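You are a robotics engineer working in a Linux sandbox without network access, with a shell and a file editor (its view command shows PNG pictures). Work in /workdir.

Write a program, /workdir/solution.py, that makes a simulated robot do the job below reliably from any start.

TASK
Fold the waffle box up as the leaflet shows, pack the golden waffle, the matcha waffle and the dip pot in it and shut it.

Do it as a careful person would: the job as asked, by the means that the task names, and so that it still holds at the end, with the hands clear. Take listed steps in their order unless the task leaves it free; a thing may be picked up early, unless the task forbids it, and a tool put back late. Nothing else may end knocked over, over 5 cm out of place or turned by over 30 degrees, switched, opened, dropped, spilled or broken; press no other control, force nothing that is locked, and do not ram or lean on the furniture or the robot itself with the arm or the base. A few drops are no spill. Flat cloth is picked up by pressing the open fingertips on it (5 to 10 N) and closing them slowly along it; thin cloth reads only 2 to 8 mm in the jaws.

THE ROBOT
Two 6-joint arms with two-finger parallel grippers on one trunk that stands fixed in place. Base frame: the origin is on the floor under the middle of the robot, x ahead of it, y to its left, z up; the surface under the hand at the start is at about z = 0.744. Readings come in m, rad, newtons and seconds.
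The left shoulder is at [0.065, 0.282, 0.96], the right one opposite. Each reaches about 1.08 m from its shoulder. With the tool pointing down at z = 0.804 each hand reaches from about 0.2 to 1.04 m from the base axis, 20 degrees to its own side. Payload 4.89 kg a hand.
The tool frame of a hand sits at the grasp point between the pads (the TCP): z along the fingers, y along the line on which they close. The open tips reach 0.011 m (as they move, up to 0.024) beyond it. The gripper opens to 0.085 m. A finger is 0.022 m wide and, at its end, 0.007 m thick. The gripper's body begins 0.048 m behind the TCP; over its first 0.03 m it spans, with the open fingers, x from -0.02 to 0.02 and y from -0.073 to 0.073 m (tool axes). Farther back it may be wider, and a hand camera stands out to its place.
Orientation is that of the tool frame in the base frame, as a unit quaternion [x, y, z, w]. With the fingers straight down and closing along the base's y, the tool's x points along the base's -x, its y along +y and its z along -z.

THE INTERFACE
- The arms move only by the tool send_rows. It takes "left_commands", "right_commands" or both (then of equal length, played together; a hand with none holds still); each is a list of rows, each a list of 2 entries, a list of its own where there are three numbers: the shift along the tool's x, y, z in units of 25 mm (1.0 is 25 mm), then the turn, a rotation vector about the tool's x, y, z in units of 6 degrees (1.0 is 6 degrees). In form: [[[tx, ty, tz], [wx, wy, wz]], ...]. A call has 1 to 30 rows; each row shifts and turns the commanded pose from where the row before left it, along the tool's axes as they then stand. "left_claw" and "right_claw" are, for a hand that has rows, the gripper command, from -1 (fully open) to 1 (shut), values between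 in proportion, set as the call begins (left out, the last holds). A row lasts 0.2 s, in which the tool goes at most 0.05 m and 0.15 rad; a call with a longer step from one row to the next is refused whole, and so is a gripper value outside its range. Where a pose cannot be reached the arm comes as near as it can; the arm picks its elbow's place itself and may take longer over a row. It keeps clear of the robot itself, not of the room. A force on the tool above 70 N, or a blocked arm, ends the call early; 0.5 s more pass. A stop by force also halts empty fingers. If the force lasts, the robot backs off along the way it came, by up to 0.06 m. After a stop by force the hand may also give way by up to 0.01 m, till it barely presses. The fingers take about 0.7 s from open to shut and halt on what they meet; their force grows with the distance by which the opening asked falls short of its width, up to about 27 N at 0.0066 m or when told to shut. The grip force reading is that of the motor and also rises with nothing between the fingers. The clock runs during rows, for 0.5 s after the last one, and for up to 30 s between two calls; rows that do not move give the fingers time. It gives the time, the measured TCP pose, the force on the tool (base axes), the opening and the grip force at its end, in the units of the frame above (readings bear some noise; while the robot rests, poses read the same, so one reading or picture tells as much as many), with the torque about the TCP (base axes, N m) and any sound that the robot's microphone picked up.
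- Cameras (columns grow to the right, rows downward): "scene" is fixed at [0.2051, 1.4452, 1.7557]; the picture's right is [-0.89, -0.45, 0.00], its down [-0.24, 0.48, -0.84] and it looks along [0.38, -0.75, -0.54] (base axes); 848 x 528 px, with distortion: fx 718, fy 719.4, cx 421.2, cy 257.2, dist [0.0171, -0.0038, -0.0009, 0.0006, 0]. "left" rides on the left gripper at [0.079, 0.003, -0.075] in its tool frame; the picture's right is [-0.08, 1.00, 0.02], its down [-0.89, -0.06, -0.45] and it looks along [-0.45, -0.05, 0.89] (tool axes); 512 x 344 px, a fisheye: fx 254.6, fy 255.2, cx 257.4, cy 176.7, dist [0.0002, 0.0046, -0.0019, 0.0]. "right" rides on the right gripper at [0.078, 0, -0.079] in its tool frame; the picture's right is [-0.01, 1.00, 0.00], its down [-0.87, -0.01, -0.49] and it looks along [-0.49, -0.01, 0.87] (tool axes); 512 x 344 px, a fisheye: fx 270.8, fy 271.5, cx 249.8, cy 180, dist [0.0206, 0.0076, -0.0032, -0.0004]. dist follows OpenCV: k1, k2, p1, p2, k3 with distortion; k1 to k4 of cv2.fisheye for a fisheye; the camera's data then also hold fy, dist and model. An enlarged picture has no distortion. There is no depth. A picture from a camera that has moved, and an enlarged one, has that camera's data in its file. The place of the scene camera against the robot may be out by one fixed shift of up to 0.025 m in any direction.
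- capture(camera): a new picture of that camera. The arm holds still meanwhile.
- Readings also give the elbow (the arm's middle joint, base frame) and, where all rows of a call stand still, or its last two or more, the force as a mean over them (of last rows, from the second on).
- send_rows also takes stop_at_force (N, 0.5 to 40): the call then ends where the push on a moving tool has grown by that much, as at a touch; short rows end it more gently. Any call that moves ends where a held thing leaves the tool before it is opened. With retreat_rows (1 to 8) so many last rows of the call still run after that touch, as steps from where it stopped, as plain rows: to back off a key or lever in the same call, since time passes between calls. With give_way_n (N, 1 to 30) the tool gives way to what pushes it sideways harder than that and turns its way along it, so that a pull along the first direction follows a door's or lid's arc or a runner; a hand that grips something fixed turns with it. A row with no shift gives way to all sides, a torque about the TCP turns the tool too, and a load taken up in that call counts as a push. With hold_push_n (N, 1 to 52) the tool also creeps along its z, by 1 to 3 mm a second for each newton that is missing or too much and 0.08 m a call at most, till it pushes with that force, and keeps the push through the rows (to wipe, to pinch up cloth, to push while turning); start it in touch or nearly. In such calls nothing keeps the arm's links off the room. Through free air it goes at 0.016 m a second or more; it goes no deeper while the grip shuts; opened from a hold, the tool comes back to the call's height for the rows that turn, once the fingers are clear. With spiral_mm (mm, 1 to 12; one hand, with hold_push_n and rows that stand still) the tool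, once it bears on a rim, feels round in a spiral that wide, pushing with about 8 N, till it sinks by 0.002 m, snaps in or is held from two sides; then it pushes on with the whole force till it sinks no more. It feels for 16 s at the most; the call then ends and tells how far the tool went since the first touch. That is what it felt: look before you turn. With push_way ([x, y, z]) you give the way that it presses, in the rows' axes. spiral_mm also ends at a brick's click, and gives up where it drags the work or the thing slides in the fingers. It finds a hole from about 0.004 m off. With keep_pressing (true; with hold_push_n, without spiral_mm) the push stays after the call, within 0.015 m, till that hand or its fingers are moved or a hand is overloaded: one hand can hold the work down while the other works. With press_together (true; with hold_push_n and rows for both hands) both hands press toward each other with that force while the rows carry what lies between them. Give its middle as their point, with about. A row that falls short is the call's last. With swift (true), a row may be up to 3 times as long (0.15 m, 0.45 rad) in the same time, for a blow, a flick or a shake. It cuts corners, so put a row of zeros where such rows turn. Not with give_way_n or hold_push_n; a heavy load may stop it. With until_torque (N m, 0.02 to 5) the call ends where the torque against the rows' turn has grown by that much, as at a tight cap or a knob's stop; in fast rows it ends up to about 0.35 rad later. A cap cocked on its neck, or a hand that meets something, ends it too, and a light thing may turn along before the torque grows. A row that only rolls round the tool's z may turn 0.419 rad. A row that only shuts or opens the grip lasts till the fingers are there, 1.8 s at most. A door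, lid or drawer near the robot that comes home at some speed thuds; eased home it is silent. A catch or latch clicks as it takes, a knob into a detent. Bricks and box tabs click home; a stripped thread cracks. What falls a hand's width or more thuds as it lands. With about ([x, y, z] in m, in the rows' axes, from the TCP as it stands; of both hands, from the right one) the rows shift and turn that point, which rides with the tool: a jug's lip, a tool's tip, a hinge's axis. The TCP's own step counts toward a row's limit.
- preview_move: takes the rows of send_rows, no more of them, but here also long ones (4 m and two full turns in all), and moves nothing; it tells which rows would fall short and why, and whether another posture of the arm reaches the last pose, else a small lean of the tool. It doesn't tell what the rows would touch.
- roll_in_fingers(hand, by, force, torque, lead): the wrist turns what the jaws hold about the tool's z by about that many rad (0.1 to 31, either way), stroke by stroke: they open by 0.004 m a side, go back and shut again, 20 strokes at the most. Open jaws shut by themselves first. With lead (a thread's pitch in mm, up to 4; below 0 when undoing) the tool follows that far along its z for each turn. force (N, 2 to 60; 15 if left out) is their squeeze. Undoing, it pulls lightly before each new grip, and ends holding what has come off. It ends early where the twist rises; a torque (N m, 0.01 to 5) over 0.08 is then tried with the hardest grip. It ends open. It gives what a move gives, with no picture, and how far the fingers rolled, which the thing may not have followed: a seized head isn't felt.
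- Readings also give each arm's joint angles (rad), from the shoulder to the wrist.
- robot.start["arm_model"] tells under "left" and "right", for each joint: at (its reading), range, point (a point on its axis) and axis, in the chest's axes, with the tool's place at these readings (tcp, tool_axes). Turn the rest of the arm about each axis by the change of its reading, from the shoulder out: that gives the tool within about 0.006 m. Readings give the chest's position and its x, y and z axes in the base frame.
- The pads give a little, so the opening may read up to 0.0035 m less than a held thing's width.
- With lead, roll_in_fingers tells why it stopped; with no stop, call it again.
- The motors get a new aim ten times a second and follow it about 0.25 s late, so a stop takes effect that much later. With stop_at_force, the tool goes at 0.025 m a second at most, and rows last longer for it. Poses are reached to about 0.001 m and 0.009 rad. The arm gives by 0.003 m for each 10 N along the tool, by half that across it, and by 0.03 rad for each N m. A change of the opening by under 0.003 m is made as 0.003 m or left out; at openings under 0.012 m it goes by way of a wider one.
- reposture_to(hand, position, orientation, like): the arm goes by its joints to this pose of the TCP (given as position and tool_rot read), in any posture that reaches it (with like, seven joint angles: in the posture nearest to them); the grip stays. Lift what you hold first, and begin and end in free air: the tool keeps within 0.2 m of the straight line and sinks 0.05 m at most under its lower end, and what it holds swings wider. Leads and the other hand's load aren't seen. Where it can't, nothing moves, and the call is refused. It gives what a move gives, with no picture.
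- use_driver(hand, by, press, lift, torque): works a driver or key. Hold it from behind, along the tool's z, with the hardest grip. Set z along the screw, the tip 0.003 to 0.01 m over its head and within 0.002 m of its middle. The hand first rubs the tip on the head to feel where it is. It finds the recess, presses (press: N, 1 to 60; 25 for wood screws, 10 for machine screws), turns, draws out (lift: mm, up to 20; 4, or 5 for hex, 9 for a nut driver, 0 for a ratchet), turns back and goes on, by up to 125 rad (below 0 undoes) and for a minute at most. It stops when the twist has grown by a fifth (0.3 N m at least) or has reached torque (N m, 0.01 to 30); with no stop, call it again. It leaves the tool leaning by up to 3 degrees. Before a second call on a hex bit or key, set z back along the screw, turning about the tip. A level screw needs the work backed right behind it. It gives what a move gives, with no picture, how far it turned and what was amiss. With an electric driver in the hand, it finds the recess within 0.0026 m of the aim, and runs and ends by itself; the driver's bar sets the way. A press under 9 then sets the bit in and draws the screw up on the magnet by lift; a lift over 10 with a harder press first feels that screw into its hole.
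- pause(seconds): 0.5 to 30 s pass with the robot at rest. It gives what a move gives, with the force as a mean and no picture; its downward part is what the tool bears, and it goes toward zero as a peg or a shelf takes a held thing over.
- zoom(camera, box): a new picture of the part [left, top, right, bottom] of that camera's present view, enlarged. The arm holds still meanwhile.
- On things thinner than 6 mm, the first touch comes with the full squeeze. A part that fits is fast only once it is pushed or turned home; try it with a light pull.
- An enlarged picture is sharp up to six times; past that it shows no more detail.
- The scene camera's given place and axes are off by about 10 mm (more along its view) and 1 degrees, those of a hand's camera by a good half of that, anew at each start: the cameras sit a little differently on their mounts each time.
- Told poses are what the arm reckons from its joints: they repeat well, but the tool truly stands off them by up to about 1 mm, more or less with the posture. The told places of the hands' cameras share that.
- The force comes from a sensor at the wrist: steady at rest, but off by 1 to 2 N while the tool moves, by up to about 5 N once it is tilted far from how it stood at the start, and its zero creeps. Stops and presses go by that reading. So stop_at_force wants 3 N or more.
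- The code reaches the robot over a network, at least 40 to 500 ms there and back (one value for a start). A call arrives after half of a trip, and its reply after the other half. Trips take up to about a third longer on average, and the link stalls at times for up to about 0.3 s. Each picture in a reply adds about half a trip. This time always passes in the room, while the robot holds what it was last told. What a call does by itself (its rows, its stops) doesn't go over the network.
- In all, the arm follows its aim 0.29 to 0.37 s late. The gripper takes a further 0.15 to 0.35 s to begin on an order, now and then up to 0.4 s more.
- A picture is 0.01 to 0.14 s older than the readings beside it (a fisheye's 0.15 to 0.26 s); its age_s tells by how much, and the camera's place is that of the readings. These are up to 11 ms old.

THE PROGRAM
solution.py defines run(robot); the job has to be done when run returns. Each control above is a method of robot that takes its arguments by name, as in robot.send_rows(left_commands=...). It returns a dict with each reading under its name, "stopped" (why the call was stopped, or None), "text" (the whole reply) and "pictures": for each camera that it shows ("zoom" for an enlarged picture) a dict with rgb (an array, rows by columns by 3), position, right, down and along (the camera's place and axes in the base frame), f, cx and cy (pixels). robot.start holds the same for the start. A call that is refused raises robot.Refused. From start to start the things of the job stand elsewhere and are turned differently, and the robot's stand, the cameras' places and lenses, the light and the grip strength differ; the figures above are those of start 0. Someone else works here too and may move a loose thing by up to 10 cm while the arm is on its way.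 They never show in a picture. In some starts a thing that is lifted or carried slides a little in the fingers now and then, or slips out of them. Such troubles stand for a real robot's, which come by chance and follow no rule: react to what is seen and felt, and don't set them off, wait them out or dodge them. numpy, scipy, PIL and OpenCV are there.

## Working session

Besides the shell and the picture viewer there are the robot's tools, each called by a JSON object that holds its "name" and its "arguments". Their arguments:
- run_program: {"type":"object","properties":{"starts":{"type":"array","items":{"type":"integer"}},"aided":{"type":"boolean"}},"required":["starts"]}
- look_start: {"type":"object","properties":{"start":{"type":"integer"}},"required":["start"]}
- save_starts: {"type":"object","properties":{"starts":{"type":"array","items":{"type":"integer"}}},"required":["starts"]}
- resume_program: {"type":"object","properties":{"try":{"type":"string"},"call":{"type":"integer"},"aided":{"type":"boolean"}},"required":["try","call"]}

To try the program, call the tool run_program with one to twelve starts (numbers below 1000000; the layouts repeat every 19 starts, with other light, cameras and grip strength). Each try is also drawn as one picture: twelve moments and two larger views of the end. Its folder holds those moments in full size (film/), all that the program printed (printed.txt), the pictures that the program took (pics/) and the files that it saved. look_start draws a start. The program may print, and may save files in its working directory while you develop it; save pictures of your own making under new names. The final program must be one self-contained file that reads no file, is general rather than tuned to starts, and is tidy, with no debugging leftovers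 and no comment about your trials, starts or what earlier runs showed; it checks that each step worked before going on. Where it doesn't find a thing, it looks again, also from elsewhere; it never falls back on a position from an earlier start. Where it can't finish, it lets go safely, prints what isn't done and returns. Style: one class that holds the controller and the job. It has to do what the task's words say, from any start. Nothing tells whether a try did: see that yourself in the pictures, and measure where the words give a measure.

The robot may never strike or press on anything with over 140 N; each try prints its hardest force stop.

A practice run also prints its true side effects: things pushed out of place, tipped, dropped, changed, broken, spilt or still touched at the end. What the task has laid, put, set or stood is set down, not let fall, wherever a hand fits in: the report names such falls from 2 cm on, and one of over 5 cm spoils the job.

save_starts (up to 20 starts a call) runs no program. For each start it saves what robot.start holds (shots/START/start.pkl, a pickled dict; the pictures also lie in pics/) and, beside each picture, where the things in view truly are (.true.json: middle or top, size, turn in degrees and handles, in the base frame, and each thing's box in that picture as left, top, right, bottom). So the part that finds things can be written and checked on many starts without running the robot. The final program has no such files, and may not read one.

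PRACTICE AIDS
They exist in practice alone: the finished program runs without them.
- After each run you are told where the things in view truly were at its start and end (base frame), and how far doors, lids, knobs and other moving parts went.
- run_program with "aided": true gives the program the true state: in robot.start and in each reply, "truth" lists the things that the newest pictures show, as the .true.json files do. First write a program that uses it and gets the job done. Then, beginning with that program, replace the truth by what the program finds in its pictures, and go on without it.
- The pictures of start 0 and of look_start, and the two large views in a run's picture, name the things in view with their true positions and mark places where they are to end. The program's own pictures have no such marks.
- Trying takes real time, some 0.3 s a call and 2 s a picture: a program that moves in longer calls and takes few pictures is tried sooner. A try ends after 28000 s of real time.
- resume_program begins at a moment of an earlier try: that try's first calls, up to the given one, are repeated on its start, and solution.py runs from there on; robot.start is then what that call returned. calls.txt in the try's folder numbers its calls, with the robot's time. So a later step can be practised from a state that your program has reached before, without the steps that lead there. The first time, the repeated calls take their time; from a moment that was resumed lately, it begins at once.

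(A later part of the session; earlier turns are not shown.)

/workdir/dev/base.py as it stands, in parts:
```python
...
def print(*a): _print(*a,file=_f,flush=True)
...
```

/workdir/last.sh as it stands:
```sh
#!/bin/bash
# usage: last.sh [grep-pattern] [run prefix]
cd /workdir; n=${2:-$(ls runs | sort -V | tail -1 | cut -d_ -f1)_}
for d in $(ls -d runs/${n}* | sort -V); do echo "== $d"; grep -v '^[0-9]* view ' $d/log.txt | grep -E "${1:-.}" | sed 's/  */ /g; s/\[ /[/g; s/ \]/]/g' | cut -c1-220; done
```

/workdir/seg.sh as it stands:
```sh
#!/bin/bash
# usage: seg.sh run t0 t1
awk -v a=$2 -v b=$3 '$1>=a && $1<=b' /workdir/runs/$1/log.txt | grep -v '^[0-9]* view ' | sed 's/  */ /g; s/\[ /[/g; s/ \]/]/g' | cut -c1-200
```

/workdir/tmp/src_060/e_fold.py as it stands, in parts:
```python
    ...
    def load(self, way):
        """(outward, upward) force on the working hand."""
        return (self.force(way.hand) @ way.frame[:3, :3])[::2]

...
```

```bash
cd /workdir && cat src/f_pack.py src/g_run.py src/dbg.py dev/x5.py
```

```text
    # ------------------------------------------------------------------ packing

    def grasps(self, food, frame, slack=24, rise=35, off_middle=0):
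        """The poses on a food that lies in this frame, by hand, grip and spin; those that score above 0 will do."""
        width, spins = food.size[1], range(0, 360, 15 if food.name == 'dip pot' else 180)
        grips = [tool(vec(off_middle, 0, 4 + 8 * cos(lean) + 11 * sin(lean) + abs(sin(cant)) * (width / 2 + 7)),
                      turn(X, cant) @ turn(Y, lean) @ turn(Z, roll) @ DOWN, Z * (tip_length(width) - 8))
                 for lean, cant, roll in GRIPS]
        frames = np.array([[rigid(up * Z) @ frame @ level(vec(0, 0, 0, spin)) for up in (0, rise)] for spin in spins])
        poses = frames @ np.array(grips)[:, None, None]
        rooms = np.reshape([self.room_for(arm_shape(hand, poses, width + slack), self.card_blocks()[1:], 0)
                            for hand in HANDS], (2, len(GRIPS), len(spins), 2)).min(3)
        rows = np.reshape([stances(hand, np.concatenate(poses[:, :, 0])) for hand in HANDS], (*rooms.shape, 7))
        return SimpleNamespace(poses=poses[:, :, 0], frames=frames[:, 0], stances=rows, rise=rise, width=width + slack,
                               scores=rooms + 20 * np.sign(rooms - 2) - abs(GRIPS) @ vec((0.2,), (0.5,), (0,)))

    @staticmethod
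    def best_grip(picks, puts):
        """The score of the best grip that does for both ends with little turning between them, and those ends."""
        change = picks.stances[:, :, :, None] - puts.stances[:, :, None]
        scores = np.minimum(picks.scores[:, :, :, None], puts.scores[:, :, None])
        scores -= np.maximum(scores, 0) * np.tanh(0.8 * norm(change[..., 3:6], axis=-1) + abs(change[..., 6]) / 1000)
        hand, grip, *spins = np.unravel_index(scores.argmax(), scores.shape)
        return scores.max(), *(SimpleNamespace(hand=HANDS[hand], pose=end.poses[grip, spin], frame=end.frames[spin],
                                               rise=end.rise, width=end.width) for end, spin in zip((picks, puts), spins))

    def free_frames(self, food):
        """Frames on bare table in which the food could be set down, in easy reach."""
        blocks = self.room_blocks()[1:] + self.card_blocks() + self.food_blocks()
        spots = self.table_top(70)[4:, 1:4].reshape(-1, 3)
        spots = spots[np.min([block_gaps(spots + up * Z, blocks) for up in (0, 60, 120)], 0) > 80]
        spots = sorted(spots, key=lambda spot: max(norm(spot - ARM_BASE * MIRROR[hand]) for hand in HANDS))
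        return [level(np.r_[spot, yaw]) for spot in spots[:7] for yaw in range(0, 180, 180 if food.name == 'dip pot' else 30)]

    def grip_force(self, hand):
        readings = []
        for _ in range(4):
            self.pause(0.5)
            readings.append(self.reply[hand + '_grasp_force'])
        return np.mean(readings)

    def grip_gently(self, hand, food):
        """Creep up on a food's width, since jaws that meet it at speed crush it; then tighten a little."""
        step = 0.4 if food.name == 'dip pot' else 3.1
        for opening in food.size[1] + np.arange(2, -8, -step):
            if step < 3:  # the jaws make so small a change only by way of a wider opening
                self.set_grip(hand, opening + 4)
            self.set_grip(hand, opening)
            if self.grip_force(hand) > 0.4:
                break
        else:
            raise RuntimeError('the jaws find nothing')
        for squeeze in (3.2, 6.4):
            self.set_grip(hand, opening - squeeze)
            if self.grip_force(hand) > 2:
                break
        self.note('touch at %.1f, squeeze %.1f, %.1f N' % (opening, squeeze, self.reply[hand + '_grasp_force']))  #dbg

    def lower(self, hand, pose):
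        """Go down to a pose in the base frame, slowly enough not to dent a food that is in the way."""
        self.run_path(hand, [inv(self.box) @ pose], step=1, stop_at_force=3.5)

    def take_hold(self, food, pick):
        hand = pick.hand
        self.park(OTHER[hand])
        self.travel(hand, rigid(pick.rise * Z) @ pick.pose, pick.width)
        shift = self.food_shift(hand, food, pick.frame)
        if shift is None or norm(shift) > 8 + 4 * self.retries:
            raise RuntimeError(f'the {food.name} has moved')
        self.lower(hand, pick.pose)
        self.grip_gently(hand, food)

    def set_down(self, put, shift=0):
        """Lower the food from above its place, less its shift in the fingers, and let go of it."""
        pose = rigid(1.5 * Z - shift) @ put.pose
        self.move({put.hand: [rigid(put.rise * Z) @ pose]})
        with suppress(RuntimeError):
            self.lower(put.hand, pose)
        landed = self.pose(put.hand)[2, 3] < pose[2, 3] + 10
        if landed:
            self.set_grip(put.hand, put.width)
            self.carried = None
        self.move({put.hand: [rigid(put.rise * Z) @ pose]}, step=10)
        if not landed:
            raise RuntimeError('something is in the way of the food')

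    def carry(self, food, pick, put):
        """Take a food from one place to another. If that goes wrong, put it back."""
        hand = pick.hand
        self.take_hold(food, pick)
        self.carried = SimpleNamespace(size=food.size, pose=inv(pick.pose) @ pick.frame)
        try:
            self.nudge(hand, pick.rise * Z, step=8)
            self.travel(hand, rigid(put.rise * Z) @ put.pose)
            if self.grip_force(hand) < 0.3:
                raise RuntimeError(f'the {food.name} has slipped out')
            shift = self.food_shift(hand, food, self.pose(hand) @ self.carried.pose)
            along = put.frame[:3, 0]
            self.set_down(put, 0 if shift is None else along * (shift @ along))
        finally:
            if self.carried and self.grip_force(hand) > 0.3:
                self.travel(hand, rigid(pick.rise * Z) @ pick.pose)
                self.set_down(pick)
            self.carried = None

    def turn_waffle(self, food):
        """Push or rake one end of a waffle round the other with a fingertip, so that a hand can take it."""
        def ease(frame):
            return max(self.grasps(food, frame, off_middle=off).scores.max() - off / 2 for off in (0, 30))

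        things = self.room_blocks()[1:] + self.food_blocks()
        outline = vec(*product((-0.5, 0, 0.5), (-0.5, 0.5), (0, 1))) * food.size
        ways, before = [], ease(level(food.place))
        for end, side, angle in product((-1, 1), (-1, 1), (25, 45, 60, 75)):
            pivot, spot = -45 * end * X, vec(end * (food.size[0] / 2 - 13), side * food.size[1] / 2, 0)
            frames = [level(food.place) @ tool(pivot, turn(Z, -end * side * part), pivot) for part in np.linspace(0, angle, 5)]
            swept = np.concatenate([apply(frame, outline) for frame in frames[1:]])
            gain = ease(frames[-1]) - before
            if gain < 0 or block_gaps(swept, things).min() < 8 or apply(inv(level(self.corner)), swept)[:, 0].min() < 15:
                continue
            frames = np.array(frames)
            points, normals = frames[:, :3, 3] + frames[:, :3, :3] @ spot, side * frames[:, :3, 1]
            for hand, swing, tilt, roll in product(HANDS, range(-165, 181, 15), (0, 25, 40, 55), (0, 180)):
                rotation = turn(Z, heading(normals[2]) + swing) @ turn(Y, tilt) @ turn(Z, roll) @ DOWN
                low = 4 + tilt / 8
                overreach = (WAFFLE_HEIGHT - low) * np.maximum(normals @ rotation[:, 2], 0) / cos(tilt)
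                poses = [fingertip(points[k] + (gap + overreach[k]) * normals[k] + (up + 11 * sin(tilt)) * Z, normals[k], rotation)
                         for k, gap, up in ((0, 0, 40), (0, 8 - tilt / 6, low), *product(range(1, 5), (0,), (low,)), (4, 0, 40))]
                shape = arm_shape(hand, poses, 0)
                if self.room_for(shape, [], 0).min() > 0:
                    ways.append(SimpleNamespace(hand=hand, poses=poses, shape=shape, swept=swept,
                                                cost=tilt / 10 + 3 * abs(sin(swing)) - gain))
                    ways[-1].turned = frames[-1], (angle, swing, tilt)  #dbg
        if not ways:
            raise RuntimeError(f'no hand reaches the {food.name}')
        ways = sorted(ways, key=lambda way: way.cost)[:30]

        def planner(_):
            card = self.card_blocks()
            for way in ways:
                way.room = min(self.room_for(way.shape, card, 0).min(), block_gaps(way.swept, card).min() - 8)
                way.score = way.room + 15 * np.sign(way.room) - (way.cost - ways[0].cost) / 2
            return max(ways, key=lambda way: way.score)

        way = self.make_room(planner)
        self.note('turn %s room %.0f cost %.0f' % (way.hand, way.room, way.cost - before), way.turned[1])  #dbg
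        self.turned = way.turned[0]  #dbg
        self.park(OTHER[way.hand])
        self.travel(way.hand, way.poses[0], 0)
        self.lower(way.hand, way.poses[1])
        self.move({way.hand: way.poses[2:-1]}, step=3, stop_at_force=5)
        self.log('turned', way.hand)  #dbg
        self.nudge(way.hand, 35 * Z)

    def bring_in_reach(self, food):
        """Slide the box out of the way, or draw a waffle nearer by its end, or else turn it."""
        def planner(_):
            room = max(self.grasps(food, level(food.place), off_middle=off).scores.max() - off / 3 for off in offsets)
            return SimpleNamespace(score=room, room=room)

        offsets = (0,) if food.name == 'dip pot' else (0, 30)
        with suppress(RuntimeError):
            self.make_room(planner)
        if food.name == 'dip pot' or self.grasps(food, level(food.place)).scores.max() > 0:
            return
        picks = self.grasps(food, level(food.place), off_middle=30)
        score, pick, _ = self.best_grip(picks, picks)
        if score < 0:
            return self.turn_waffle(food)
        draws = [rigid(turn(Z, bearing) @ vec(60, 0, 2)) for bearing in range(0, 360, 30)]
        draw = max(draws, key=lambda draw: min(
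            self.grasps(food, draw @ level(food.place), off_middle=30).scores.flat[picks.scores.argmax()] + 15,
            self.grasps(food, draw @ level(food.place)).scores.max()))
        self.note('draw', pick.hand, '%.0f' % score, draw[:2, 3])  #dbg
        self.take_hold(food, pick)
        self.move({pick.hand: [draw @ pick.pose]}, step=3, stop_at_force=5)
        self.set_grip(pick.hand, pick.width)
        self.nudge(pick.hand, pick.rise * Z)
        food.place[:2] += draw[:2, 3]

    def pack(self, name):
        """Set a food down in the box; first turn it or move it on the table if no one grip does for that."""
        self.let_go()
        for _ in range(6):
            food = self.find_food(name)
            if self.lies_in_box(food):
                return self.find_packed(self.nearest(food.place[:3]), name)
            if name == 'dip pot':
                edge = min(self.far * other.place[0] - other.size[1] / 2 for other in self.packed.values())
                across = max(edge - food.size[1] / 2 - 6, (edge - PACKING_SPAN - 1) / 2)
            else:
                across = -22 if self.packed else 20
            slot = vec(self.far * across, 2, 3, 90)
            picks, puts = self.grasps(food, level(food.place)), self.grasps(food, self.box @ level(slot), 8, 70)
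            score, pick, put = self.best_grip(picks, puts)
            self.note('direct %s %.0f pick %.0f put %.0f' % (pick.hand, score, picks.scores.max(), puts.scores.max()))  #dbg
            if picks.scores.max() < 0:
                self.bring_in_reach(food)
                continue
            goal = puts
            for stage in [self.grasps(food, frame) for frame in self.free_frames(food) if score < 15]:
                staged = 0.7 * min(self.best_grip(picks, stage)[0], 0.7 * self.best_grip(stage, puts)[0])
                if staged > score:
                    score, goal = staged, stage
            if score < 0:
                break
            _, pick, put = self.best_grip(picks, goal)
            self.note('stage %s %.0f' % (pick.hand, score)) if goal is not puts else 0  #dbg
            self.carry(food, pick, put)
            food.place = np.r_[put.frame[:3, 3], heading(put.frame[:, 0])]
            if goal is puts:
                return self.find_packed(put.hand, name)
        raise RuntimeError(f"the {name} can't be brought to the box")

    def lies_in_box(self, food):
        return abs(apply(inv(self.box), food.place[:3])).max() < 75

    def find_packed(self, hand, name):
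        """Make sure by sight that a food lies on the box's floor, and note where."""
        self.inspect(hand)
        views = []
        for distance in (240, 290, 200):
            views.append(self.look(hand, apply(self.box, vec(*product((-70, 0, 70), (-55, 0, 55), (10,)))), distance, views))
            food = self.spot_food(views[-1], name, 3)
            if food and self.lies_in_box(food):
                self.note('packed', food.size, self.food_error(name, level(food.place)))  #dbg
                food.size = (self.foods.pop(name, None) or self.packed[name]).size
                food.place = np.r_[apply(inv(self.box), food.place[:3]), food.place[3] - self.place[3]]
                self.note('  at', food.place)  #dbg
                self.packed[name] = food
                return food
        raise RuntimeError(f'the {name} is not in the box')

    def push_aside(self, name):
        """Push a waffle in the box to the far side, to make room for what comes next."""
        food = self.packed[name]
        start = self.far * food.place[0] - food.size[1] / 2 - 7 - 27 * abs(cos(food.place[3]))
        end = PACKING_SPAN - 2 - sum(other.size[1] for other in self.packed.values())
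        rows = [(-80.5 - edge, up, 0) for edge, up in ((start, 75), (start, 5.5), (end, 5.5), (end - 6, 5.5), (end - 6, 75))]
        ways = self.strokes(self.near + ' side', rows, 0, rolls=(0, 180), shifts=(-self.far * food.place[1],), leans=(0,))
        for way in ways:
            way.width = 40
        way = self.rank(ways, self.card_blocks())[0]
        if self.retries or way.room < 2:
            way = self.team_up(ways, ON_WALL)
        else:
            self.park(OTHER[way.hand])
        self.travel(way.hand, self.box @ way.poses[0], way.width)
        self.lower(way.hand, self.box @ way.poses[1])
        self.move({way.hand: [self.box @ way.poses[2]]}, step=1.2, stop_at_force=3.5)
        self.log('pushed', way.hand)  #dbg
        self.nudge(way.hand, -6 * self.far * X)
        self.nudge(way.hand, 70 * Z)
        food.place[0] = self.far * (end + food.size[1] / 2)
        food = self.find_packed(way.hand, name)
        if self.far * food.place[0] - food.size[1] / 2 < end - 4:
            raise RuntimeError(f'the {name} leaves no room')

    # ------------------------------------------------------------------ shutting

    def raise_lid(self, names):
        """Lift the open lid till its creases keep it high enough for a hand to get behind it."""
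        wall, lid = self.angles['back wall'], self.angles['lid']
        if wall + lid > 55:
            return
        arc = [(out, max(up, 8), tilt) for out, up, tilt in scooping((53.2, 125), [(wall - 6, lid), (66, lid + 8), (90, 35)])]
        away = [(arc[0][0] + 70, arc[0][1], 55), (arc[0][0] + 80, arc[0][1] + 40, 45)]
        way = self.team_up(self.strokes('back wall', away + arc[::-3], 75), ON_WALL, **dict(zip(names, (90, 35))))
        self.enter(way, away[1], 75)
        self.angles.update(zip(names, (50, 15)))
        self.sweep(way, away[:1] + arc, 75, step=20)
        self.pause(10)
        self.sweep(way, arc[::-1] + away, 75, step=20)
        self.check(way.hand, 'back wall', 35, 'lid')

    def shut(self, names):
        """With the open hand astride the back corner, bring the lid down; tuck the flap in with the other."""
        def astride(lid):
            return 1.8, 44.2, 90 - lid + np.degrees(np.arcsin(12 * sin(lid) / 75))

        def tucking(way, lid, flap):
            out, up = chain((153, 180), (53.2, 90), (142.9, 90 - lid), (28, 90 - lid - flap), (1.5, 180 - lid - flap))
            normal = vec(-cos(lid + flap), 0, sin(lid + flap))
            return way.frame @ fingertip(vec(out, 0, up), normal, turn(Y, 45) @ way.grip)

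        if self.angles['lid'] > 84:
            return
        self.raise_lid(names)
        under = [(190, 60, 62), (112.4, 26.6, 62), (75.2, 46.2, 60), (30.2, 50.7, 58)]
        ways = self.strokes('back wall', [*under, *map(astride, (35, 60, 90)), (20, 100, 9)], 75)
        for way in ways:
            way.partners = self.strokes('front wall', [(55, 125, 45), (24, 66, 45), (60, 110, 45)], 0, (0, 180), hands=[OTHER[way.hand]])
            for partner in way.partners:
                partner.poses[1:1] = [tucking(partner, 68, 40), tucking(partner, 76, 108)]
        rear = self.team_up(ways, ON_WALL, **dict(zip(names, (90, 55))))
        front = rear.partner
        self.enter(rear, under[0], 75)
        self.angles.update(zip(names, (90, 55)))
        self.sweep(rear, [*under[1:], *map(astride, (35, 45, 55))], 75, step=15)
        self.holder = None
        self.lift_off(front.hand, 12)
        self.nudge(front.hand, -50 * Y)
        self.travel(front.hand, self.box @ front.poses[0])
        self.sweep(rear, [astride(68)], 75)
        self.log('68', rear.hand)  #dbg
        self.run_path(front.hand, [tucking(front, 68, flap) for flap in (40, 55, 70, 90, 108)], step=8)
        self.log('tuck', front.hand)  #dbg
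        stopped = self.move({front.hand: [self.box @ tucking(front, lid, 108) for lid in range(69, 77)],
                             rear.hand: self.box @ np.array(stroke(rear, map(astride, range(69, 77)), 75))})
        self.log('in', front.hand)  #dbg
        self.log('in', rear.hand)  #dbg
        if stopped:
            raise RuntimeError(f'the arms stopped: {stopped}')
        self.run_path(front.hand, front.poses[-2:], step=15)
        self.sweep(rear, map(astride, range(77, 92)), 75, stop_at_force=12)
        self.angles.update(zip(names, (89, 91, 88)))
        self.pause(20)
        self.log('held', rear.hand)  #dbg
        self.nudge(rear.hand, vec(0, 6, 10), step=2)
        self.sweep(rear, [(20, 100, 9)], 75)
        self.pause(5)
        self.check(rear.hand, 'lid', 84, 'back wall')

    # ------------------------------------------------------------------ the job

    def back_off(self):
        """Take both hands away from the work, the one that holds the box last."""
        for hand in HANDS:
            if not self.holder or hand != self.holder.hand:
                with suppress(RuntimeError):
                    if self.spot(hand)[2] < 110:
                        self.lift_off(hand)
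                with suppress(RuntimeError):
                    self.park(hand)
        self.let_go()

    def attempt(self, step, subject, *arguments):
        """Do a step; if it goes wrong, back off, see how things stand and try again."""
        self.subject = subject
        for self.retries in range(4):
            self.note('STEP', step.__name__, subject)  #dbg
            try:
                if self.retries:
                    self.back_off()
                    self.park('right')
                    self.inspect('left', *(name for name in np.ravel(subject) if name in PANELS))
                return step(subject, *arguments)
            except RuntimeError as error:
                self.note('TROUBLE', error)  #dbg
                trouble = error
        raise trouble

    def steps(self):
        """The leaflet's folds in its order, then the packing and the lid."""
        near, far = self.near, OTHER[self.near]
        return [*((self.fold_up, side + ' side', ON_FLOOR, 151, 12) for side in (near, far)),
                *((self.fold_ear, f'{side} {end} ear') for end in ('back', 'front') for side in (far, near)),
                (self.break_wall, FRONT, [(15, 7, 15), (72, 12, 15)], (33, 3, 8)),
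                (self.roll_front, FRONT),
                (self.break_wall, BACK, [(15, 5, 12), (66, 5, 15), (90, 25, 15)], (30, 5, 12)),
                *((self.fold_up, side + ' wing', ON_LID, 161, 6) for side in (near, far)),
                (self.fold_up, 'flap', ON_LID),
                *((step, name) for name in FOODS[:2] for step in (self.pack, self.push_aside)),
                (self.pack, FOODS[2]),
                (self.shut, BACK)]

    def run(self):
        """Do the job and leave the hands clear; tell what isn't done, if anything."""
        undone = None
        try:
            self.survey()
            undone = self.steps()
            while undone:
                self.attempt(*undone[0])
                del undone[0]
        except RuntimeError as error:
            words = [f"{step.__name__.replace('_', ' ')} ({', '.join(np.ravel(subject))})" for step, subject, *_ in undone or ()]
            print(f"Gave up because {error}. Not done: {'; '.join(words) or 'the whole job'}.")
        self.back_off()


def run(robot):
    WaffleBoxJob(robot).run()


import pickle, time, traceback
np.set_printoptions(suppress=True, linewidth=200, precision=1)
_f = open('log.txt', 'w'); VERBOSE = False
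def _note(s, *a): print('%.0f' % s.reply.get('time_s', 0), *a, file=_f, flush=True)
def _heard(s):
    ex = [l for l in s.reply['text'].split('\n') if l and not l.startswith(('left_', 'right_', 'chest', 'time_s', 'stops so')) and 'joints allow' not in l]
    if ex: s.note('>>', [e[:150] for e in ex])
def _truth(s, name, r=None):
    for t in (r or s.reply).get('truth', []):
        if t['name'] == name: return t
def _box_error(s):
    t = s.truth('waffle box')
    if not t: return ''
    return 'true-est %s yaw %.1f t%g' % (apply(inv(s.box), np.array(t['centre']) * 1e3) - 1.5 * Z, wrap(t['yaw'] - s.place[3]), t['tilt'])
def _true_angles(s):
    return ' '.join(''.join(w[0] for w in t['name'].split()[2:]).upper() + '=%g' % t['now'] for t in sorted(s.reply.get('truth', []), key=lambda t: t['name']) if 'now' in t and abs(t['now'] - s.last.get(t['name'], 0)) > .7 and not s.last.update({t['name']: t['now']}))
def _log(s, tag, h, spot=TIP):
    s.note(tag, h[0], 'at', s.spot(h, spot), 'err', (s.pose(h) - s.aim[h])[:3, 3] @ s.box[:3, :3], 'F', s.force(h), 'w%.1f' % s.width(h), s.true_angles(), s.box_error())
def _keep(s, view):
    s.kept = getattr(s, 'kept', 0) + 1
    state = {k: v for k, v in s.__dict__.items() if k not in ('robot', 'reply', 'lens', 'mask')}
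    v = dict(view.__dict__); v.pop('rgb'); v['lens'] = dict(v['lens'])
    pickle.dump((v, state, s.reply.get('truth')), open('view%03d.pkl' % s.kept, 'wb'))
    s.note('view', s.kept, view.camera)
for _k, _v in dict(note=_note, heard_log=_heard, truth=_truth, box_error=_box_error, true_angles=_true_angles, log=_log, keep=_keep, last={}).items():
    setattr(WaffleBoxJob, _k, _v)

def run(robot):
    s = WaffleBoxJob(robot)
    if 'STATE_' in globals():
        import base64, zlib
        s.__dict__.update(pickle.loads(zlib.decompress(base64.b64decode(STATE_)))); s.angles = {**dict.fromkeys(PANELS, 0), **s.angles}; s.retries = 0; s.pause(0.5)
        if s.holder: s.holder.hold = next((h for h in (ON_LID, ON_WALL) if hasattr(s.holder, 'hold') and np.array_equal(h.spots, s.holder.hold.spots)), ON_FLOOR)
    try: trial(s)
    except Exception as e: s.note('EXC', repr(e), [(f.name, f.lineno) for f in traceback.extract_tb(e.__traceback__)[2:]])
ROOMS_=[[[749.0, 220.0, 744.0, -37.0], [636.7, -574.4, 744.0, 2.0], [995.9, 163.4, 744.0, -13.8]], [[839.0, 11.0, 741.0, 169.0], [593.5, -650.4, 741.0, 1.0], [1024.9, -15.9, 741.0, -9.1]], [[812.0, 155.0, 748.0, 7.0], [997.9, -439.7, 748.0, 33.0], [1068.1, 319.8, 748.0, 34.5]], [[778.0, -195.0, 748.0, -24.0], [519.5, -725.8, 748.0, -7.5], [1050.3, -45.6, 748.0, -21.8]], [[775.0, 21.0, 741.0, -175.0], [596.0, -668.6, 741.0, 0.5], [1006.0, -180.5, 741.0, 4.2]], [[829.0, 152.0, 734.0, 31.0], [714.0, -547.0, 734.0, 11.5], [1058.5, 101.3, 734.0, 14.9]], [[777.0, 12.0, 732.0, -2.0], [604.2, -712.2, 732.0, -2.5], [962.9, -20.4, 732.0, -5.5]], [[702.0, 353.0, 733.0, 53.0], [904.6, -147.4, 733.0, 39.5], [858.1, 542.9, 733.0, 41.0]], [[786.0, 224.0, 745.0, 158.0], [650.0, -580.0, 745.0, 1.5], [1000.0, 150.0, 745.0, 1.0]], [[703.0, 255.0, 741.0,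 20.0], [930.0, -350.0, 741.0, 29.0], [994.9, 341.5, 741.0, 44.0]], [[805.0, 22.0, 732.0, 149.0], [451.6, -680.2, 732.0, -12.5], [960.5, -159.5, 732.0, -21.1]], [[760.0, 197.0, 733.0, 12.0], [703.2, -558.7, 733.0, 11.0], [1038.8, 46.6, 733.0, -4.8]], [[779.0, -97.0, 738.0, 157.0], [456.4, -810.0, 738.0, -11.5], [1008.6, -226.4, 738.0, -12.6]], [[849.0, -61.0, 749.0, 157.0], [518.9, -774.1, 749.0, -11.0], [1025.0, -254.6, 749.0, -27.5]], [[752.0, 183.0, 742.0, 29.0], [689.8, -560.8, 742.0, 6.5], [1120.5, 126.0, 742.0, 8.4]], [[809.0, 232.0, 735.0, 155.0], [763.0, -507.8, 735.0, 10.5], [1144.9, 171.8, 735.0, 10.9]], [[756.0, -2.0, 745.0, -1.0], [677.1, -598.1, 745.0, 7.0], [1012.1, 15.0, 745.0, 3.2]], [[827.0, 318.0, 739.0, 36.0], [787.3, -422.5, 739.0, 15.0], [1042.5, 231.4, 739.0, 21.0]], [[754.0, 427.0, 742.0, 77.0], [898.5, -88.9, 742.0, 42.5], [880.6, 605.7, 742.0, 35.8]]]
def true_foods(s,r=None):
    for n in FOODS:
        t=s.truth(n,r)
        if t: s.foods[n]=SimpleNamespace(name=n,place=vec(t['centre'][0]*1e3,t['centre'][1]*1e3,t['foot_top_z'][0]*1e3,t['yaw']),size=np.array(t['size'])*1e3)
def true_place(s):
    t=s.truth('waffle box'); s.place=np.r_[np.array(t['centre'])*1e3-1.5*Z,t['yaw']]; s.place[:3]=apply(s.box,.8*Y)
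def cheat(s):
    for h in HANDS: s.view(h,s.robot.start['pictures'][h])
    true_place(s); true_foods(s)
    _,s.corner,s.leaflet=map(np.array,min(ROOMS_,key=lambda r:norm(r[0][:2]-s.place[:2])+abs(wrap(r[0][3]-s.place[3]))))
    s.corner[2]=s.leaflet[2]=s.place[2]
def _trace(s, way, w):
    s.note(' sw', way.hand[0], s.reached(way, w), 'F', s.load(way), s.true_angles(), *(['H', s.force(s.holder.hand), s.box_error()[8:]] if VERBOSE and s.holder else []))
def truth_angles(s, r=None):
    out = {}
    for t in (r or s.reply).get('truth', []):
        if 'now' in t: out[t['name'][11:].replace('lid wing', 'wing').replace('lid flap', 'flap')] = t['now']
    return out
def _angle_error(s, names):
    a = truth_angles(s)
    return ' '.join('%s %.0f/%s' % (''.join(w[0] for w in n.split()).upper(), s.angles[n], '%.0f' % a[n] if n in a else '?') for n in names)
WaffleBoxJob.angle_error = _angle_error
def _food_error(s, name, pose):
    t = s.truth(name)
    if not t: return name[0] + ':?'
    return '%s: true-est %s yaw %.0f t%g %s' % (name[0], apply(inv(pose), np.r_[t['centre'][:2], t['foot_top_z'][0]] * 1e3), wrap(t['yaw'] - heading(pose[:, 0]), 180), t['tilt'], np.int32(np.array(t['size']) * 1e3 + .5))
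WaffleBoxJob.food_error = _food_error
WaffleBoxJob.trace = _trace
def why(s, ways, n=2):
    table, *room = s.room_blocks(); out = []
    for h in HANDS:
      for w in [w for w in s.rank(ways, s.card_blocks()) if w.hand == h][:n]:
        g = lambda b, k: (block_gaps(w.shape.centres[:, k:], b) - w.shape.radii[k:])
        f = lambda a, k=0: '%.0f@%s' % (a.min(), ','.join(str(i + (k if j else 0)) for j, i in enumerate(np.unravel_index(a.argmin(), a.shape))))
        out.append('%s c%.0f: sp %s leaf %s ctr %s tab %s card %s' % (w.hand[0], w.cost, f(w.shape.spare), f(g(room[:1], 0)), f(g(room[1:], 0)), f(g([table], 6), 6), f(g(s.card_blocks(), 12), 12)))
    return '\n    ' + '\n    '.join(out) + '\n'
def trial(s):
    s.run()
```

```bash
cd /workdir && ./last.sh 'TROUBLE|>>|EXC|lack' 061 | grep -v 'click' | cut -c1-200; ls runs/061_start95 | grep -v view | head; ls runs/061_start95/film
```

```text
== runs/061_start95
1049 >> ['stopped in row 3 (left hand): the held thing left the tool; the commanded pose is now the measured one']
1526 >> ['stopped in row 4 (right hand): the held thing left the tool; the commanded pose is now the measured one']
1545 TROUBLE the matcha waffle has slipped out
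1629 >> ['stopped in row 3 (right hand): the held thing left the tool; the commanded pose is now the measured one']
1647 >> ['stopped in row 7 (right hand): the held thing left the tool; the commanded pose is now the measured one']
1650 >> ["stopped in row 12 (right hand): the force on the tool changed by as much as was asked; the commanded pose now lies on the row's line, as far along as "]
== runs/061_start96
966 >> ['stopped in row 3 (left hand): the held thing left the tool; the commanded pose is now the measured one']
1243 >> ['stopped in row 3 (right hand): the held thing left the tool; the commanded pose is now the measured one']
1252 travel right 30 lack 5.0
1423 >> ['stopped in row 3 (left hand): the held thing left the tool; the commanded pose is now the measured one']
1834 TROUBLE the back wall is not folded
1932 TROUBLE the back wall is not folded
2043 TROUBLE the back wall is not folded
2150 TROUBLE the back wall is not folded
== runs/061_start98
962 >> ['stopped in row 4 (right hand): the held thing left the tool; the commanded pose is now the measured one']
1340 travel right 13 lack 2.7
1388 >> ['stopped in row 4 (right hand): the force on the tool passed its limit at 70 N (the readings are from after the stop); the commanded pose is now the me']
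1505 >> ["stopped in row 11 (right hand): the force on the tool changed by as much as was asked; the commanded pose now lies on the row's line, as far along as "]
1800 TROUBLE the back wall is not folded
1925 TROUBLE the back wall is not folded
2047 TROUBLE the back wall is not folded
2165 TROUBLE the back wall is not folded
== runs/061_start102
1055 >> ['stopped in row 9 (left hand): the force on the tool passed its limit at 70 N (the readings are from after the stop); the commanded pose is now the mea']
1055 TROUBLE the left arm stopped: stopped in row 9 (left hand): the force on the tool passed its limit at 70 N (the readings are from after the stop); the commanded pose is now the measured one
1155 TROUBLE the box can't be made out
1195 TROUBLE the box can't be made out
1231 TROUBLE the box can't be made out
== runs/061_start103
1685 TROUBLE the dip pot has moved
2064 TROUBLE the box can't be made out
== runs/061_start108
474 TROUBLE the box can't be made out
675 TROUBLE the box can't be made out
1254 >> ['stopped in row 3 (right hand): the held thing left the tool; the commanded pose is now the measured one']
1541 >> ["stopped in row 5 (right hand): the force on the tool changed by as much as was asked; the commanded pose now lies on the row's line, as far along as t"]
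2013 >> ['heard: crack', 'stopped in row 3 (right hand): the held thing left the tool; the commanded pose is now the measured one']
2048 TROUBLE the dip pot has slipped out
2273 >> ['stopped in row 3 (right hand): the held thing left the tool; the commanded pose is now the measured one']
2364 TROUBLE the dip pot is not in the box
2460 TROUBLE the dip pot can't be found
2547 TROUBLE the dip pot can't be found
calls.txt
film
film.png
log.txt
pics
printed.txt
solution.py
00_0s.png
01_68s.png
02_118s.png
03_210s.png
04_344s.png
05_555s.png
06_773s.png
07_1069s.png
08_1335s.png
09_1653s.png
10_1939s.png
11_2268s.png
```

```bash
cd /workdir && ./seg.sh 061_start102 930 1160; echo; ./seg.sh 061_start98 1320 1420
```

```text
937 sw l [251.9 135.] F [0.5 -1.2] BW=25.2 LBE=84.1 LF=17.1 RBE=84.5
941 fit_box share 0.79 n 260 [575.9 428.2 732. 38.4] true-est [0.7 -0.8 0.5] yaw -0.4 t0 BW 24/25 L 5/3
951 fit_box share 0.71 n 518 [576. 428.4 732. 38.3] true-est [-0.3 -0.3 0.5] yaw -0.3 t0 BW 25/25 L 5/?
951 CHECK back wall 
951 STEP fold_up left wing
951 move by [143.1 -135.8 0. 24.7] from -40
973 resync left [-0.8 1.8 -1.] 0.011
978 slide left room 25 cost 0
984 resync right [-0.2 0.1 1.6] 0.005
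991 resync left [-1. 1.2 -0.8] 0.009
992 fit_box share 0.68 n 319 [572.8 428.1 732. 38.2] true-est [1.1 -2.3 0.5] yaw 0.8 t0 BW 27/25 L 1/3
999 fit_box share 0.62 n 631 [573.4 427.9 732. 38.4] true-est [0.6 -1.7 0.5] yaw 0.6 t0 BW 26/25 L 2/3
1028 resync left [0.5 -1.4 -0.4] 0.010
1030 fit_box share 0.60 n 340 [716.4 290.9 732. 63.2] true-est [-0.5 -0.9 0.5] yaw -0.2 t0 BW 26/26 L 5/3
1037 fit_box share 0.64 n 671 [716.4 291. 732. 63.3] true-est [-0.6 -1. 0.5] yaw -0.3 t0 BW 26/26 L 4/3
1037 team right room 24 cost 0 hold 1
1055 >> ['stopped in row 9 (left hand): the force on the tool passed its limit at 70 N (the readings are from after the stop); the commanded pose is now the mea']
1055 TROUBLE the left arm stopped: stopped in row 9 (left hand): the force on the tool passed its limit at 70 N (the readings are from after the stop); the commanded pose is now the measured one
1055 STEP fold_up left wing
1062 resync left [0.1 -2.9 2.4] 0.004
1069 fit_box share 0.47 n 330 [709.3 297.2 732. 64.] true-est [-2.1 -0.7 34.5] yaw 0.0 t26 LW 6/? BW 5/26 L -6/?
1080 fit_box share 0.33 n 679 [708.7 295.7 732. 63.8] true-est [-0.5 -0.6 34.5] yaw 0.2 t26 LW -7/0 BW 17/26 L -22/2
1086 fit_box share 0.49 n 752 [716.7 293.1 732. 64.] true-est [-1.6 7.8 34.5] yaw 0.0 t26 LW 45/0 BW -2/26 L 6/?
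1093 fit_box share 0.56 n 749 [716.7 293. 732. 64.] true-est [-1.6 7.8 34.5] yaw 0.0 t26 BW -1/26 L 6/2 LW 0/?
1093 team right room 21 cost 0 hold 1
1122 press l at [20.6 222.7 11.] err [4. -2.1 14.8] F [-0.8 -1.1 51.9] w0.0 BW=26.2 L=2.2 true-est [-1.5 10.1 39.5] yaw 0.0 t28
1129 resync right [-0.3 -1.3 -1.1] 0.006
1131 fit_box share 0.30 n 251 [718.7 288.9 732. 64.] true-est [1.2 13.6 39.5] yaw -0.0 t28 
1136 fit_box share 0.18 n 598 [712.8 301.5 732. 66.3] true-est [-7.4 3.1 39.5] yaw -2.3 t28 
1142 resync right [1.2 -0.1 -1.] 0.005
1144 fit_box share 0.21 n 779 [712.4 300.7 732. 65.9] true-est [-6.5 3.1 39.5] yaw -1.9 t28 
1155 fit_box share 0.18 n 646 [707.7 301.9 732. 65.9] true-est [-5.7 -1.8 39.5] yaw -1.9 t28 
1155 TROUBLE the box can't be made out
1155 STEP fold_up left wing

1334 found [108.9 51.8 21.] m: true-est [-0.4 1.2 -1.] yaw 0 t0 [107 50 19]
1334 direct right -38 pick -35 put 24
1334 draw right 14 [0. 60.]
1340 travel right 13 lack 2.7
1344 food_shift [0. 0. 0.] 1.00 m: true-est [-0.4 1.2 -1.] yaw 0 t0 [107 50 19]
1386 touch at 44.5, squeeze 3.2, 6.9 N
1388 >> ['stopped in row 4 (right hand): the force on the tool passed its limit at 70 N (the readings are from after the stop); the commanded pose is now the me']
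1394 found [108.6 53.8 21.] m: true-est [-0.7 0.3 -1.] yaw 1 t0 [107 50 19]
1394 direct right -41 pick -41 put 23
1394 turn right room 25 cost -31 (45, 135, 40)
```

View /workdir/runs/061_start95/film.png

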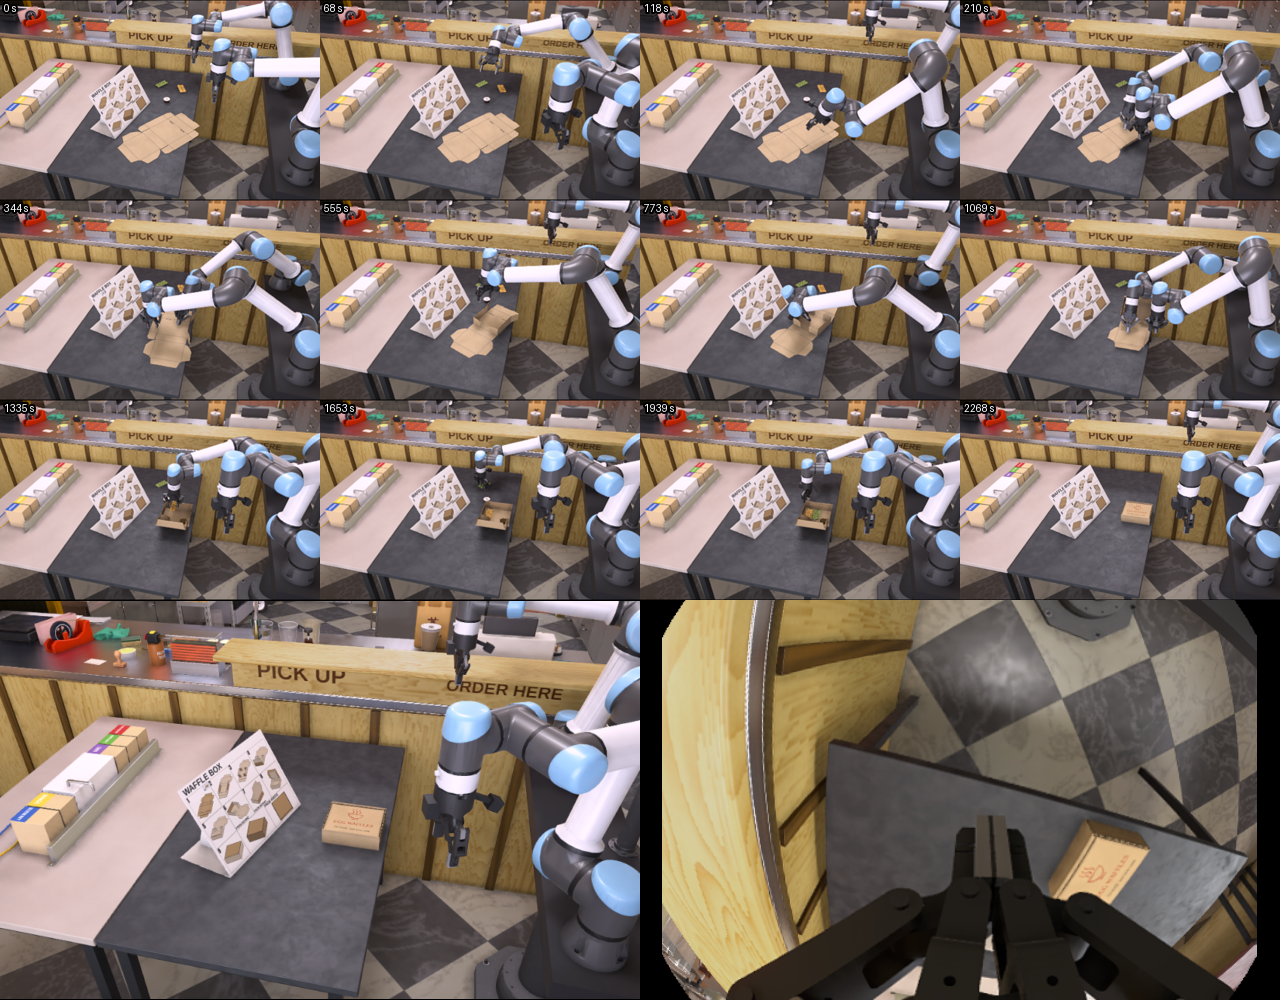

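```bash
cd /workdir && cat > tmp/tilts.py <<'EOF'
import pickle,glob,sys,re
for d in sorted(glob.glob('runs/%s*'%sys.argv[1])):
    times={int(l.split()[2]):l.split()[0] for l in open(d+'/log.txt') if re.match(r'\d+ view ',l)}
    out=[];last=None
    for k in sorted(times):
        v,st,tr=pickle.load(open(d+'/view%03d.pkl'%k,'rb'))
        t=[x for x in tr or [] if x['name']=='waffle box']
        if t:
            cur=(round(t[0]['tilt']/5)*5, bool(st['holder']))
            if cur!=last and (cur[0] or (last and last[0])): out.append('%s:t%d%s'%(times[k],t[0]['tilt'],'H' if st['holder'] else ''))
            last=cur
    print(d,*out)
EOF
python3 tmp/tilts.py 061; ./seg.sh 061_start96 1150 1330
```

```text
runs/061_start102 1069:t26 1131:t28H 1169:t0
runs/061_start103 1003:t27H 1113:t30H 1270:t28 1327:t0
runs/061_start108 1232:t30H 1426:t35H 1471:t31 1613:t0
runs/061_start95 1022:t31H 1228:t26H 1264:t0
runs/061_start96 946:t28H 1200:t27 1266:t0
runs/061_start98 937:t29H 1132:t25H 1170:t0
1157 sw r [45.1 -0.4] F [0.5 0.] 
1160 sw r [-15. 33.5] F [2.3 4.9] LF=113.5
1163 sw r [44.7 75.4] F [0.1 -0.3] LF=58.3
1170 fit_box share 0.69 n 310 [685.1 140.7 741.9 181.] true-est [-0.7 10.7 39.6] yaw 0.0 t30 F 57/58 LW 88/89 RW 96/95 F 30/? BW -1/27
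1170 CHECK flap 
1170 STEP pack golden waffle
1192 resync left [0.1 1.6 0.3] 0.006
1199 resync right [-0.8 -1.4 1.1] 0.012
1200 found [106.4 50.8 21.] g: true-est [-0.4 0.6 -0.9] yaw -0 t0 [103 48 20]
1200 direct right 23 pick 41 put 45
1207 food_shift [0. 0. 0.] 1.00 g: true-est [-0.4 0.6 -0.9] yaw -0 t0 [103 48 20]
1243 >> ['stopped in row 3 (right hand): the held thing left the tool; the commanded pose is now the measured one']
1250 touch at 43.5, squeeze 3.2, 1.8 N
1252 travel right 30 lack 5.0
1266 food_shift [-1. 1. 0.] 0.90 g: true-est [-1.5 -2.6 -1.6] yaw -1 t1 [103 48 20]
1293 resync right [2.5 -1.3 2.1] 0.007
1294 fit_box share 0.70 n 356 [687.3 148.8 741.9 179.9] true-est [-0.7 -0.2 -1.4] yaw 0.1 t0 F 57/58 LW 90/89 RW 97/95 BW 30/28 L 3/5
1302 fit_box share 0.66 n 712 [687.2 148.9 741.9 179.8] true-est [-0.8 -0.1 -1.4] yaw 0.2 t0 F 56/58 LW 89/89 RW 96/95 BW 29/28 L 5/5
1306 packed [106.3 46.9 21.] g: true-est [0.2 -1.4 -1.9] yaw -1 t2 [103 48 20]
1306 at [-21.5 13.1 3. -89.3]
1306 STEP push_aside golden waffle
1311 resync right [2. -0.2 -0.4] 0.013
1318 resync left [-1.7 -2. -0.7] 0.009
```

```bash
cd /workdir && cat tmp/dryrobot.py; grep -E '^13[3-9][0-9] view' runs/061_start98/log.txt; awk '$0 ~ /138[0-9]\.|139[0-5]\./' runs/061_start98/calls.txt | cut -c1-400 | tail -8
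```

```text
import os,sys,pickle,json,time,types
os.chdir('/workdir/tmp'); exec(open('/workdir/solution.py').read())
class Dry:
    class Refused(Exception): pass
    def __init__(s,i):
        s.start=pickle.load(open(f'/workdir/shots/{i}/start.pkl','rb'))
        T={}
        for c in ['scene','left','right']:
            for t in json.load(open(f'/workdir/shots/{i}/pics/000_{c}.true.json'))['things']: T[t['name']]=t
        s.start['truth']=list(T.values()); s.r=dict(s.start); s.r['text']=''; s.r['stopped']=None; s.calls=0
    def send_rows(s,**k):
        r=dict(s.r); s.calls+=1
        for h in HANDS:
            if h+'_commands' in k:
                p=np.array(r[h+'_position']); R=Rotation.from_quat(r[h+'_tool_rot'])
                for t,w in k[h+'_commands']:
                    assert norm(t)<=2 and norm(w)*6<=8.59
                    p=p+R.apply(t)*.025; R=R*Rotation.from_rotvec(np.radians(6)*np.array(w))
                r[h+'_position']=p; r[h+'_tool_rot']=R.as_quat(); n=len(k[h+'_commands'])
                if h+'_claw' in k: r[h+'_gripper_width']=(1-k[h+'_claw'])*.0425
        r['time_s']+=n*.2+.8; s.r=r; return r
    def pause(s,seconds): s.r['time_s']+=seconds; return s.r
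    def capture(s,camera):
        p=dict(s.start['pictures'][camera])
        if camera!='scene':
            T=[rigid(r[camera+'_position'],Rotation.from_quat(r[camera+'_tool_rot']).as_matrix()) for r in (s.start,s.r)]; T=T[1]@inv(T[0])
            p['position']=apply(T,np.array(p['position']))
            for k in ('right','down','along'): p[k]=T[:3,:3]@p[k]
        return {'pictures':{camera:p}}
def topmap(s,views,extra=()):
    g=s.table_grid(); acc=np.zeros(g.shape); n=np.zeros(g.shape[:2])+1e-6
    for v in views:
        m=s.in_sight(v,g); acc+=sample(v.rgb,project(v.lens,v.eye,g))*m[...,None]; n+=m
    im=np.uint8(np.clip(acc/n[...,None]*1.2,0,255))[:,:,::-1].copy()
    def poly(P,c,cl=False): cv2.polylines(im,[np.int32((P[:,:2]-g[0,0,:2])/4*16)],cl,c,1,cv2.LINE_AA,4)
    if s.corner is not None: poly(apply(level(s.corner),vec((600,0,0),(0,0,0),(0,1200,0))),(0,0,255))
    if s.leaflet is not None: poly(apply(level(s.leaflet),vec((60,210,0),(0,210,0),(0,-210,0),(60,-210,0))),(255,0,0))
    for f in s.foods.values(): poly(apply(level(f.place),vec((1,1,0),(1,-1,0),(-1,-1,0),(-1,1,0))*f.size/2),(255,255,0),True)
    for pl in extra:
        for p in PANELS.values(): poly(apply(level(pl),p.corners),(0,255,0),True)
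    return im.transpose(1,0,2)[::-1,::-1][40:280,30:460].copy()
def mosaic(ims,c,name='m0.png'):
    ims=list(ims)
    while len(ims)%c: ims.append(ims[0]*0)
    cv2.imwrite(name,np.vstack([np.hstack(ims[k:k+c]) for k in range(0,len(ims),c)]))
def load(run,k):
    v,state,truth=pickle.load(open(f'/workdir/runs/{run}/view%03d.pkl'%k,'rb'))
    v=SimpleNamespace(**v); v.rgb=np.float32(v.lens['rgb']); return v,state,truth
def restore(run,k):
    v,state,truth=load(run,k); s=WaffleBoxJob(Dry(0)); s.__dict__.update(state); s.reply=dict(truth=truth or [],time_s=0); s.note=print; s.keep=lambda v:0; return s,v
ROOMS=pickle.load(open('/workdir/tmp/rooms.pkl','rb'))
def job(i,quiet=True):
    s=WaffleBoxJob(Dry(i)); s.keep=lambda v:0; s.note=(lambda *a:0) if quiet else print
    for h in HANDS: s.view(h)
    s.place,s.corner,s.leaflet=[np.array(a,float) for a in ROOMS[i%19]]
    t=s.truth('waffle box'); s.place=np.r_[np.array(t['centre'])*1e3-1.5*Z,t['yaw']]
    for n in FOODS:
        t=s.truth(n)
        if t: s.foods[n]=SimpleNamespace(name=n,place=vec(t['centre'][0]*1e3,t['centre'][1]*1e3,s.place[2],t['yaw']),size=np.array(t['size'])*1e3)
    return s
def sketch(s,extra=(),text='',arms=()):
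    im=np.full((250,380,3),40,np.uint8)
    px=lambda P:np.int32(np.c_[(950-P[:,1])/4.5,(1300-P[:,0])/4.5]*16)
    def poly(P,c,cl=False): cv2.polylines(im,[px(P)],cl,c,1,cv2.LINE_AA,4)
    poly(apply(level(s.corner),vec((700,0,0),(0,0,0),(0,1200,0),(700,1200,0))),(0,0,255),True)
    poly(apply(level(s.leaflet),vec((150,210,0),(0,210,0),(0,-210,0),(150,-210,0))),(255,255,255),True)
    for n,f in s.foods.items(): poly(apply(level(f.place),vec((1,1,0),(1,-1,0),(-1,-1,0),(-1,1,0))*f.size/2),{'g':(0,160,255),'m':(0,200,100),'d':(255,255,255)}[n[0]],True)
    for pl,c in [(s.place,(120,160,200))]+[(e,(0,255,0)) for e in extra]:
        for p in PANELS.values(): poly(apply(level(pl),p.corners),c,True)
    for a in arms:
        for c,r in zip(a.centres[0],a.radii): cv2.circle(im,tuple(int(v) for v in px(c[None])[0]),int(r/4.5*16),(255,200,100),1,cv2.LINE_AA,4)
    for h in HANDS: poly(ARM_BASE*MIRROR[h]+927*np.c_[cos(np.arange(-90,91,5)),sin(np.arange(-90,91,5)),np.zeros(37)],(90,90,90))
    cv2.putText(im,text,(3,243),0,.45,(255,255,255),1,cv2.LINE_AA); im[:,-1]=im[-1]=150
    return im
def overlay(s,v,k=3,col=(0,255,0),im=None):
    if im is None: im=cv2.resize(np.uint8(np.clip(v.rgb*1.15,0,255))[...,::-1],None,fx=k,fy=k,interpolation=cv2.INTER_CUBIC)
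    poses=panel_poses(s.box,s.angles)
    for n,p in PANELS.items():
        P=apply(poses[n],p.rim)
        for q in project(v.lens,v.eye,P): cv2.circle(im,tuple(np.int32(((q+.5)*k-.5)*16).tolist()),16,col,-1,cv2.LINE_AA,4)
    return im
def truly(s,truth):
    s.reply['truth']=truth; true_place(s); s.angles.update(truth_angles(s))
1334 view 52 right
1344 view 53 right
1394 view 54 right
469 1383.8 s pause
470 1385.0 s pause
471 1386.2 s pause
472 1387.5 s send_rows
473 1389.9 s send_rows
474 1391.2 s send_rows
475 1394.2 s send_rows
476 1394.4 s capture
```

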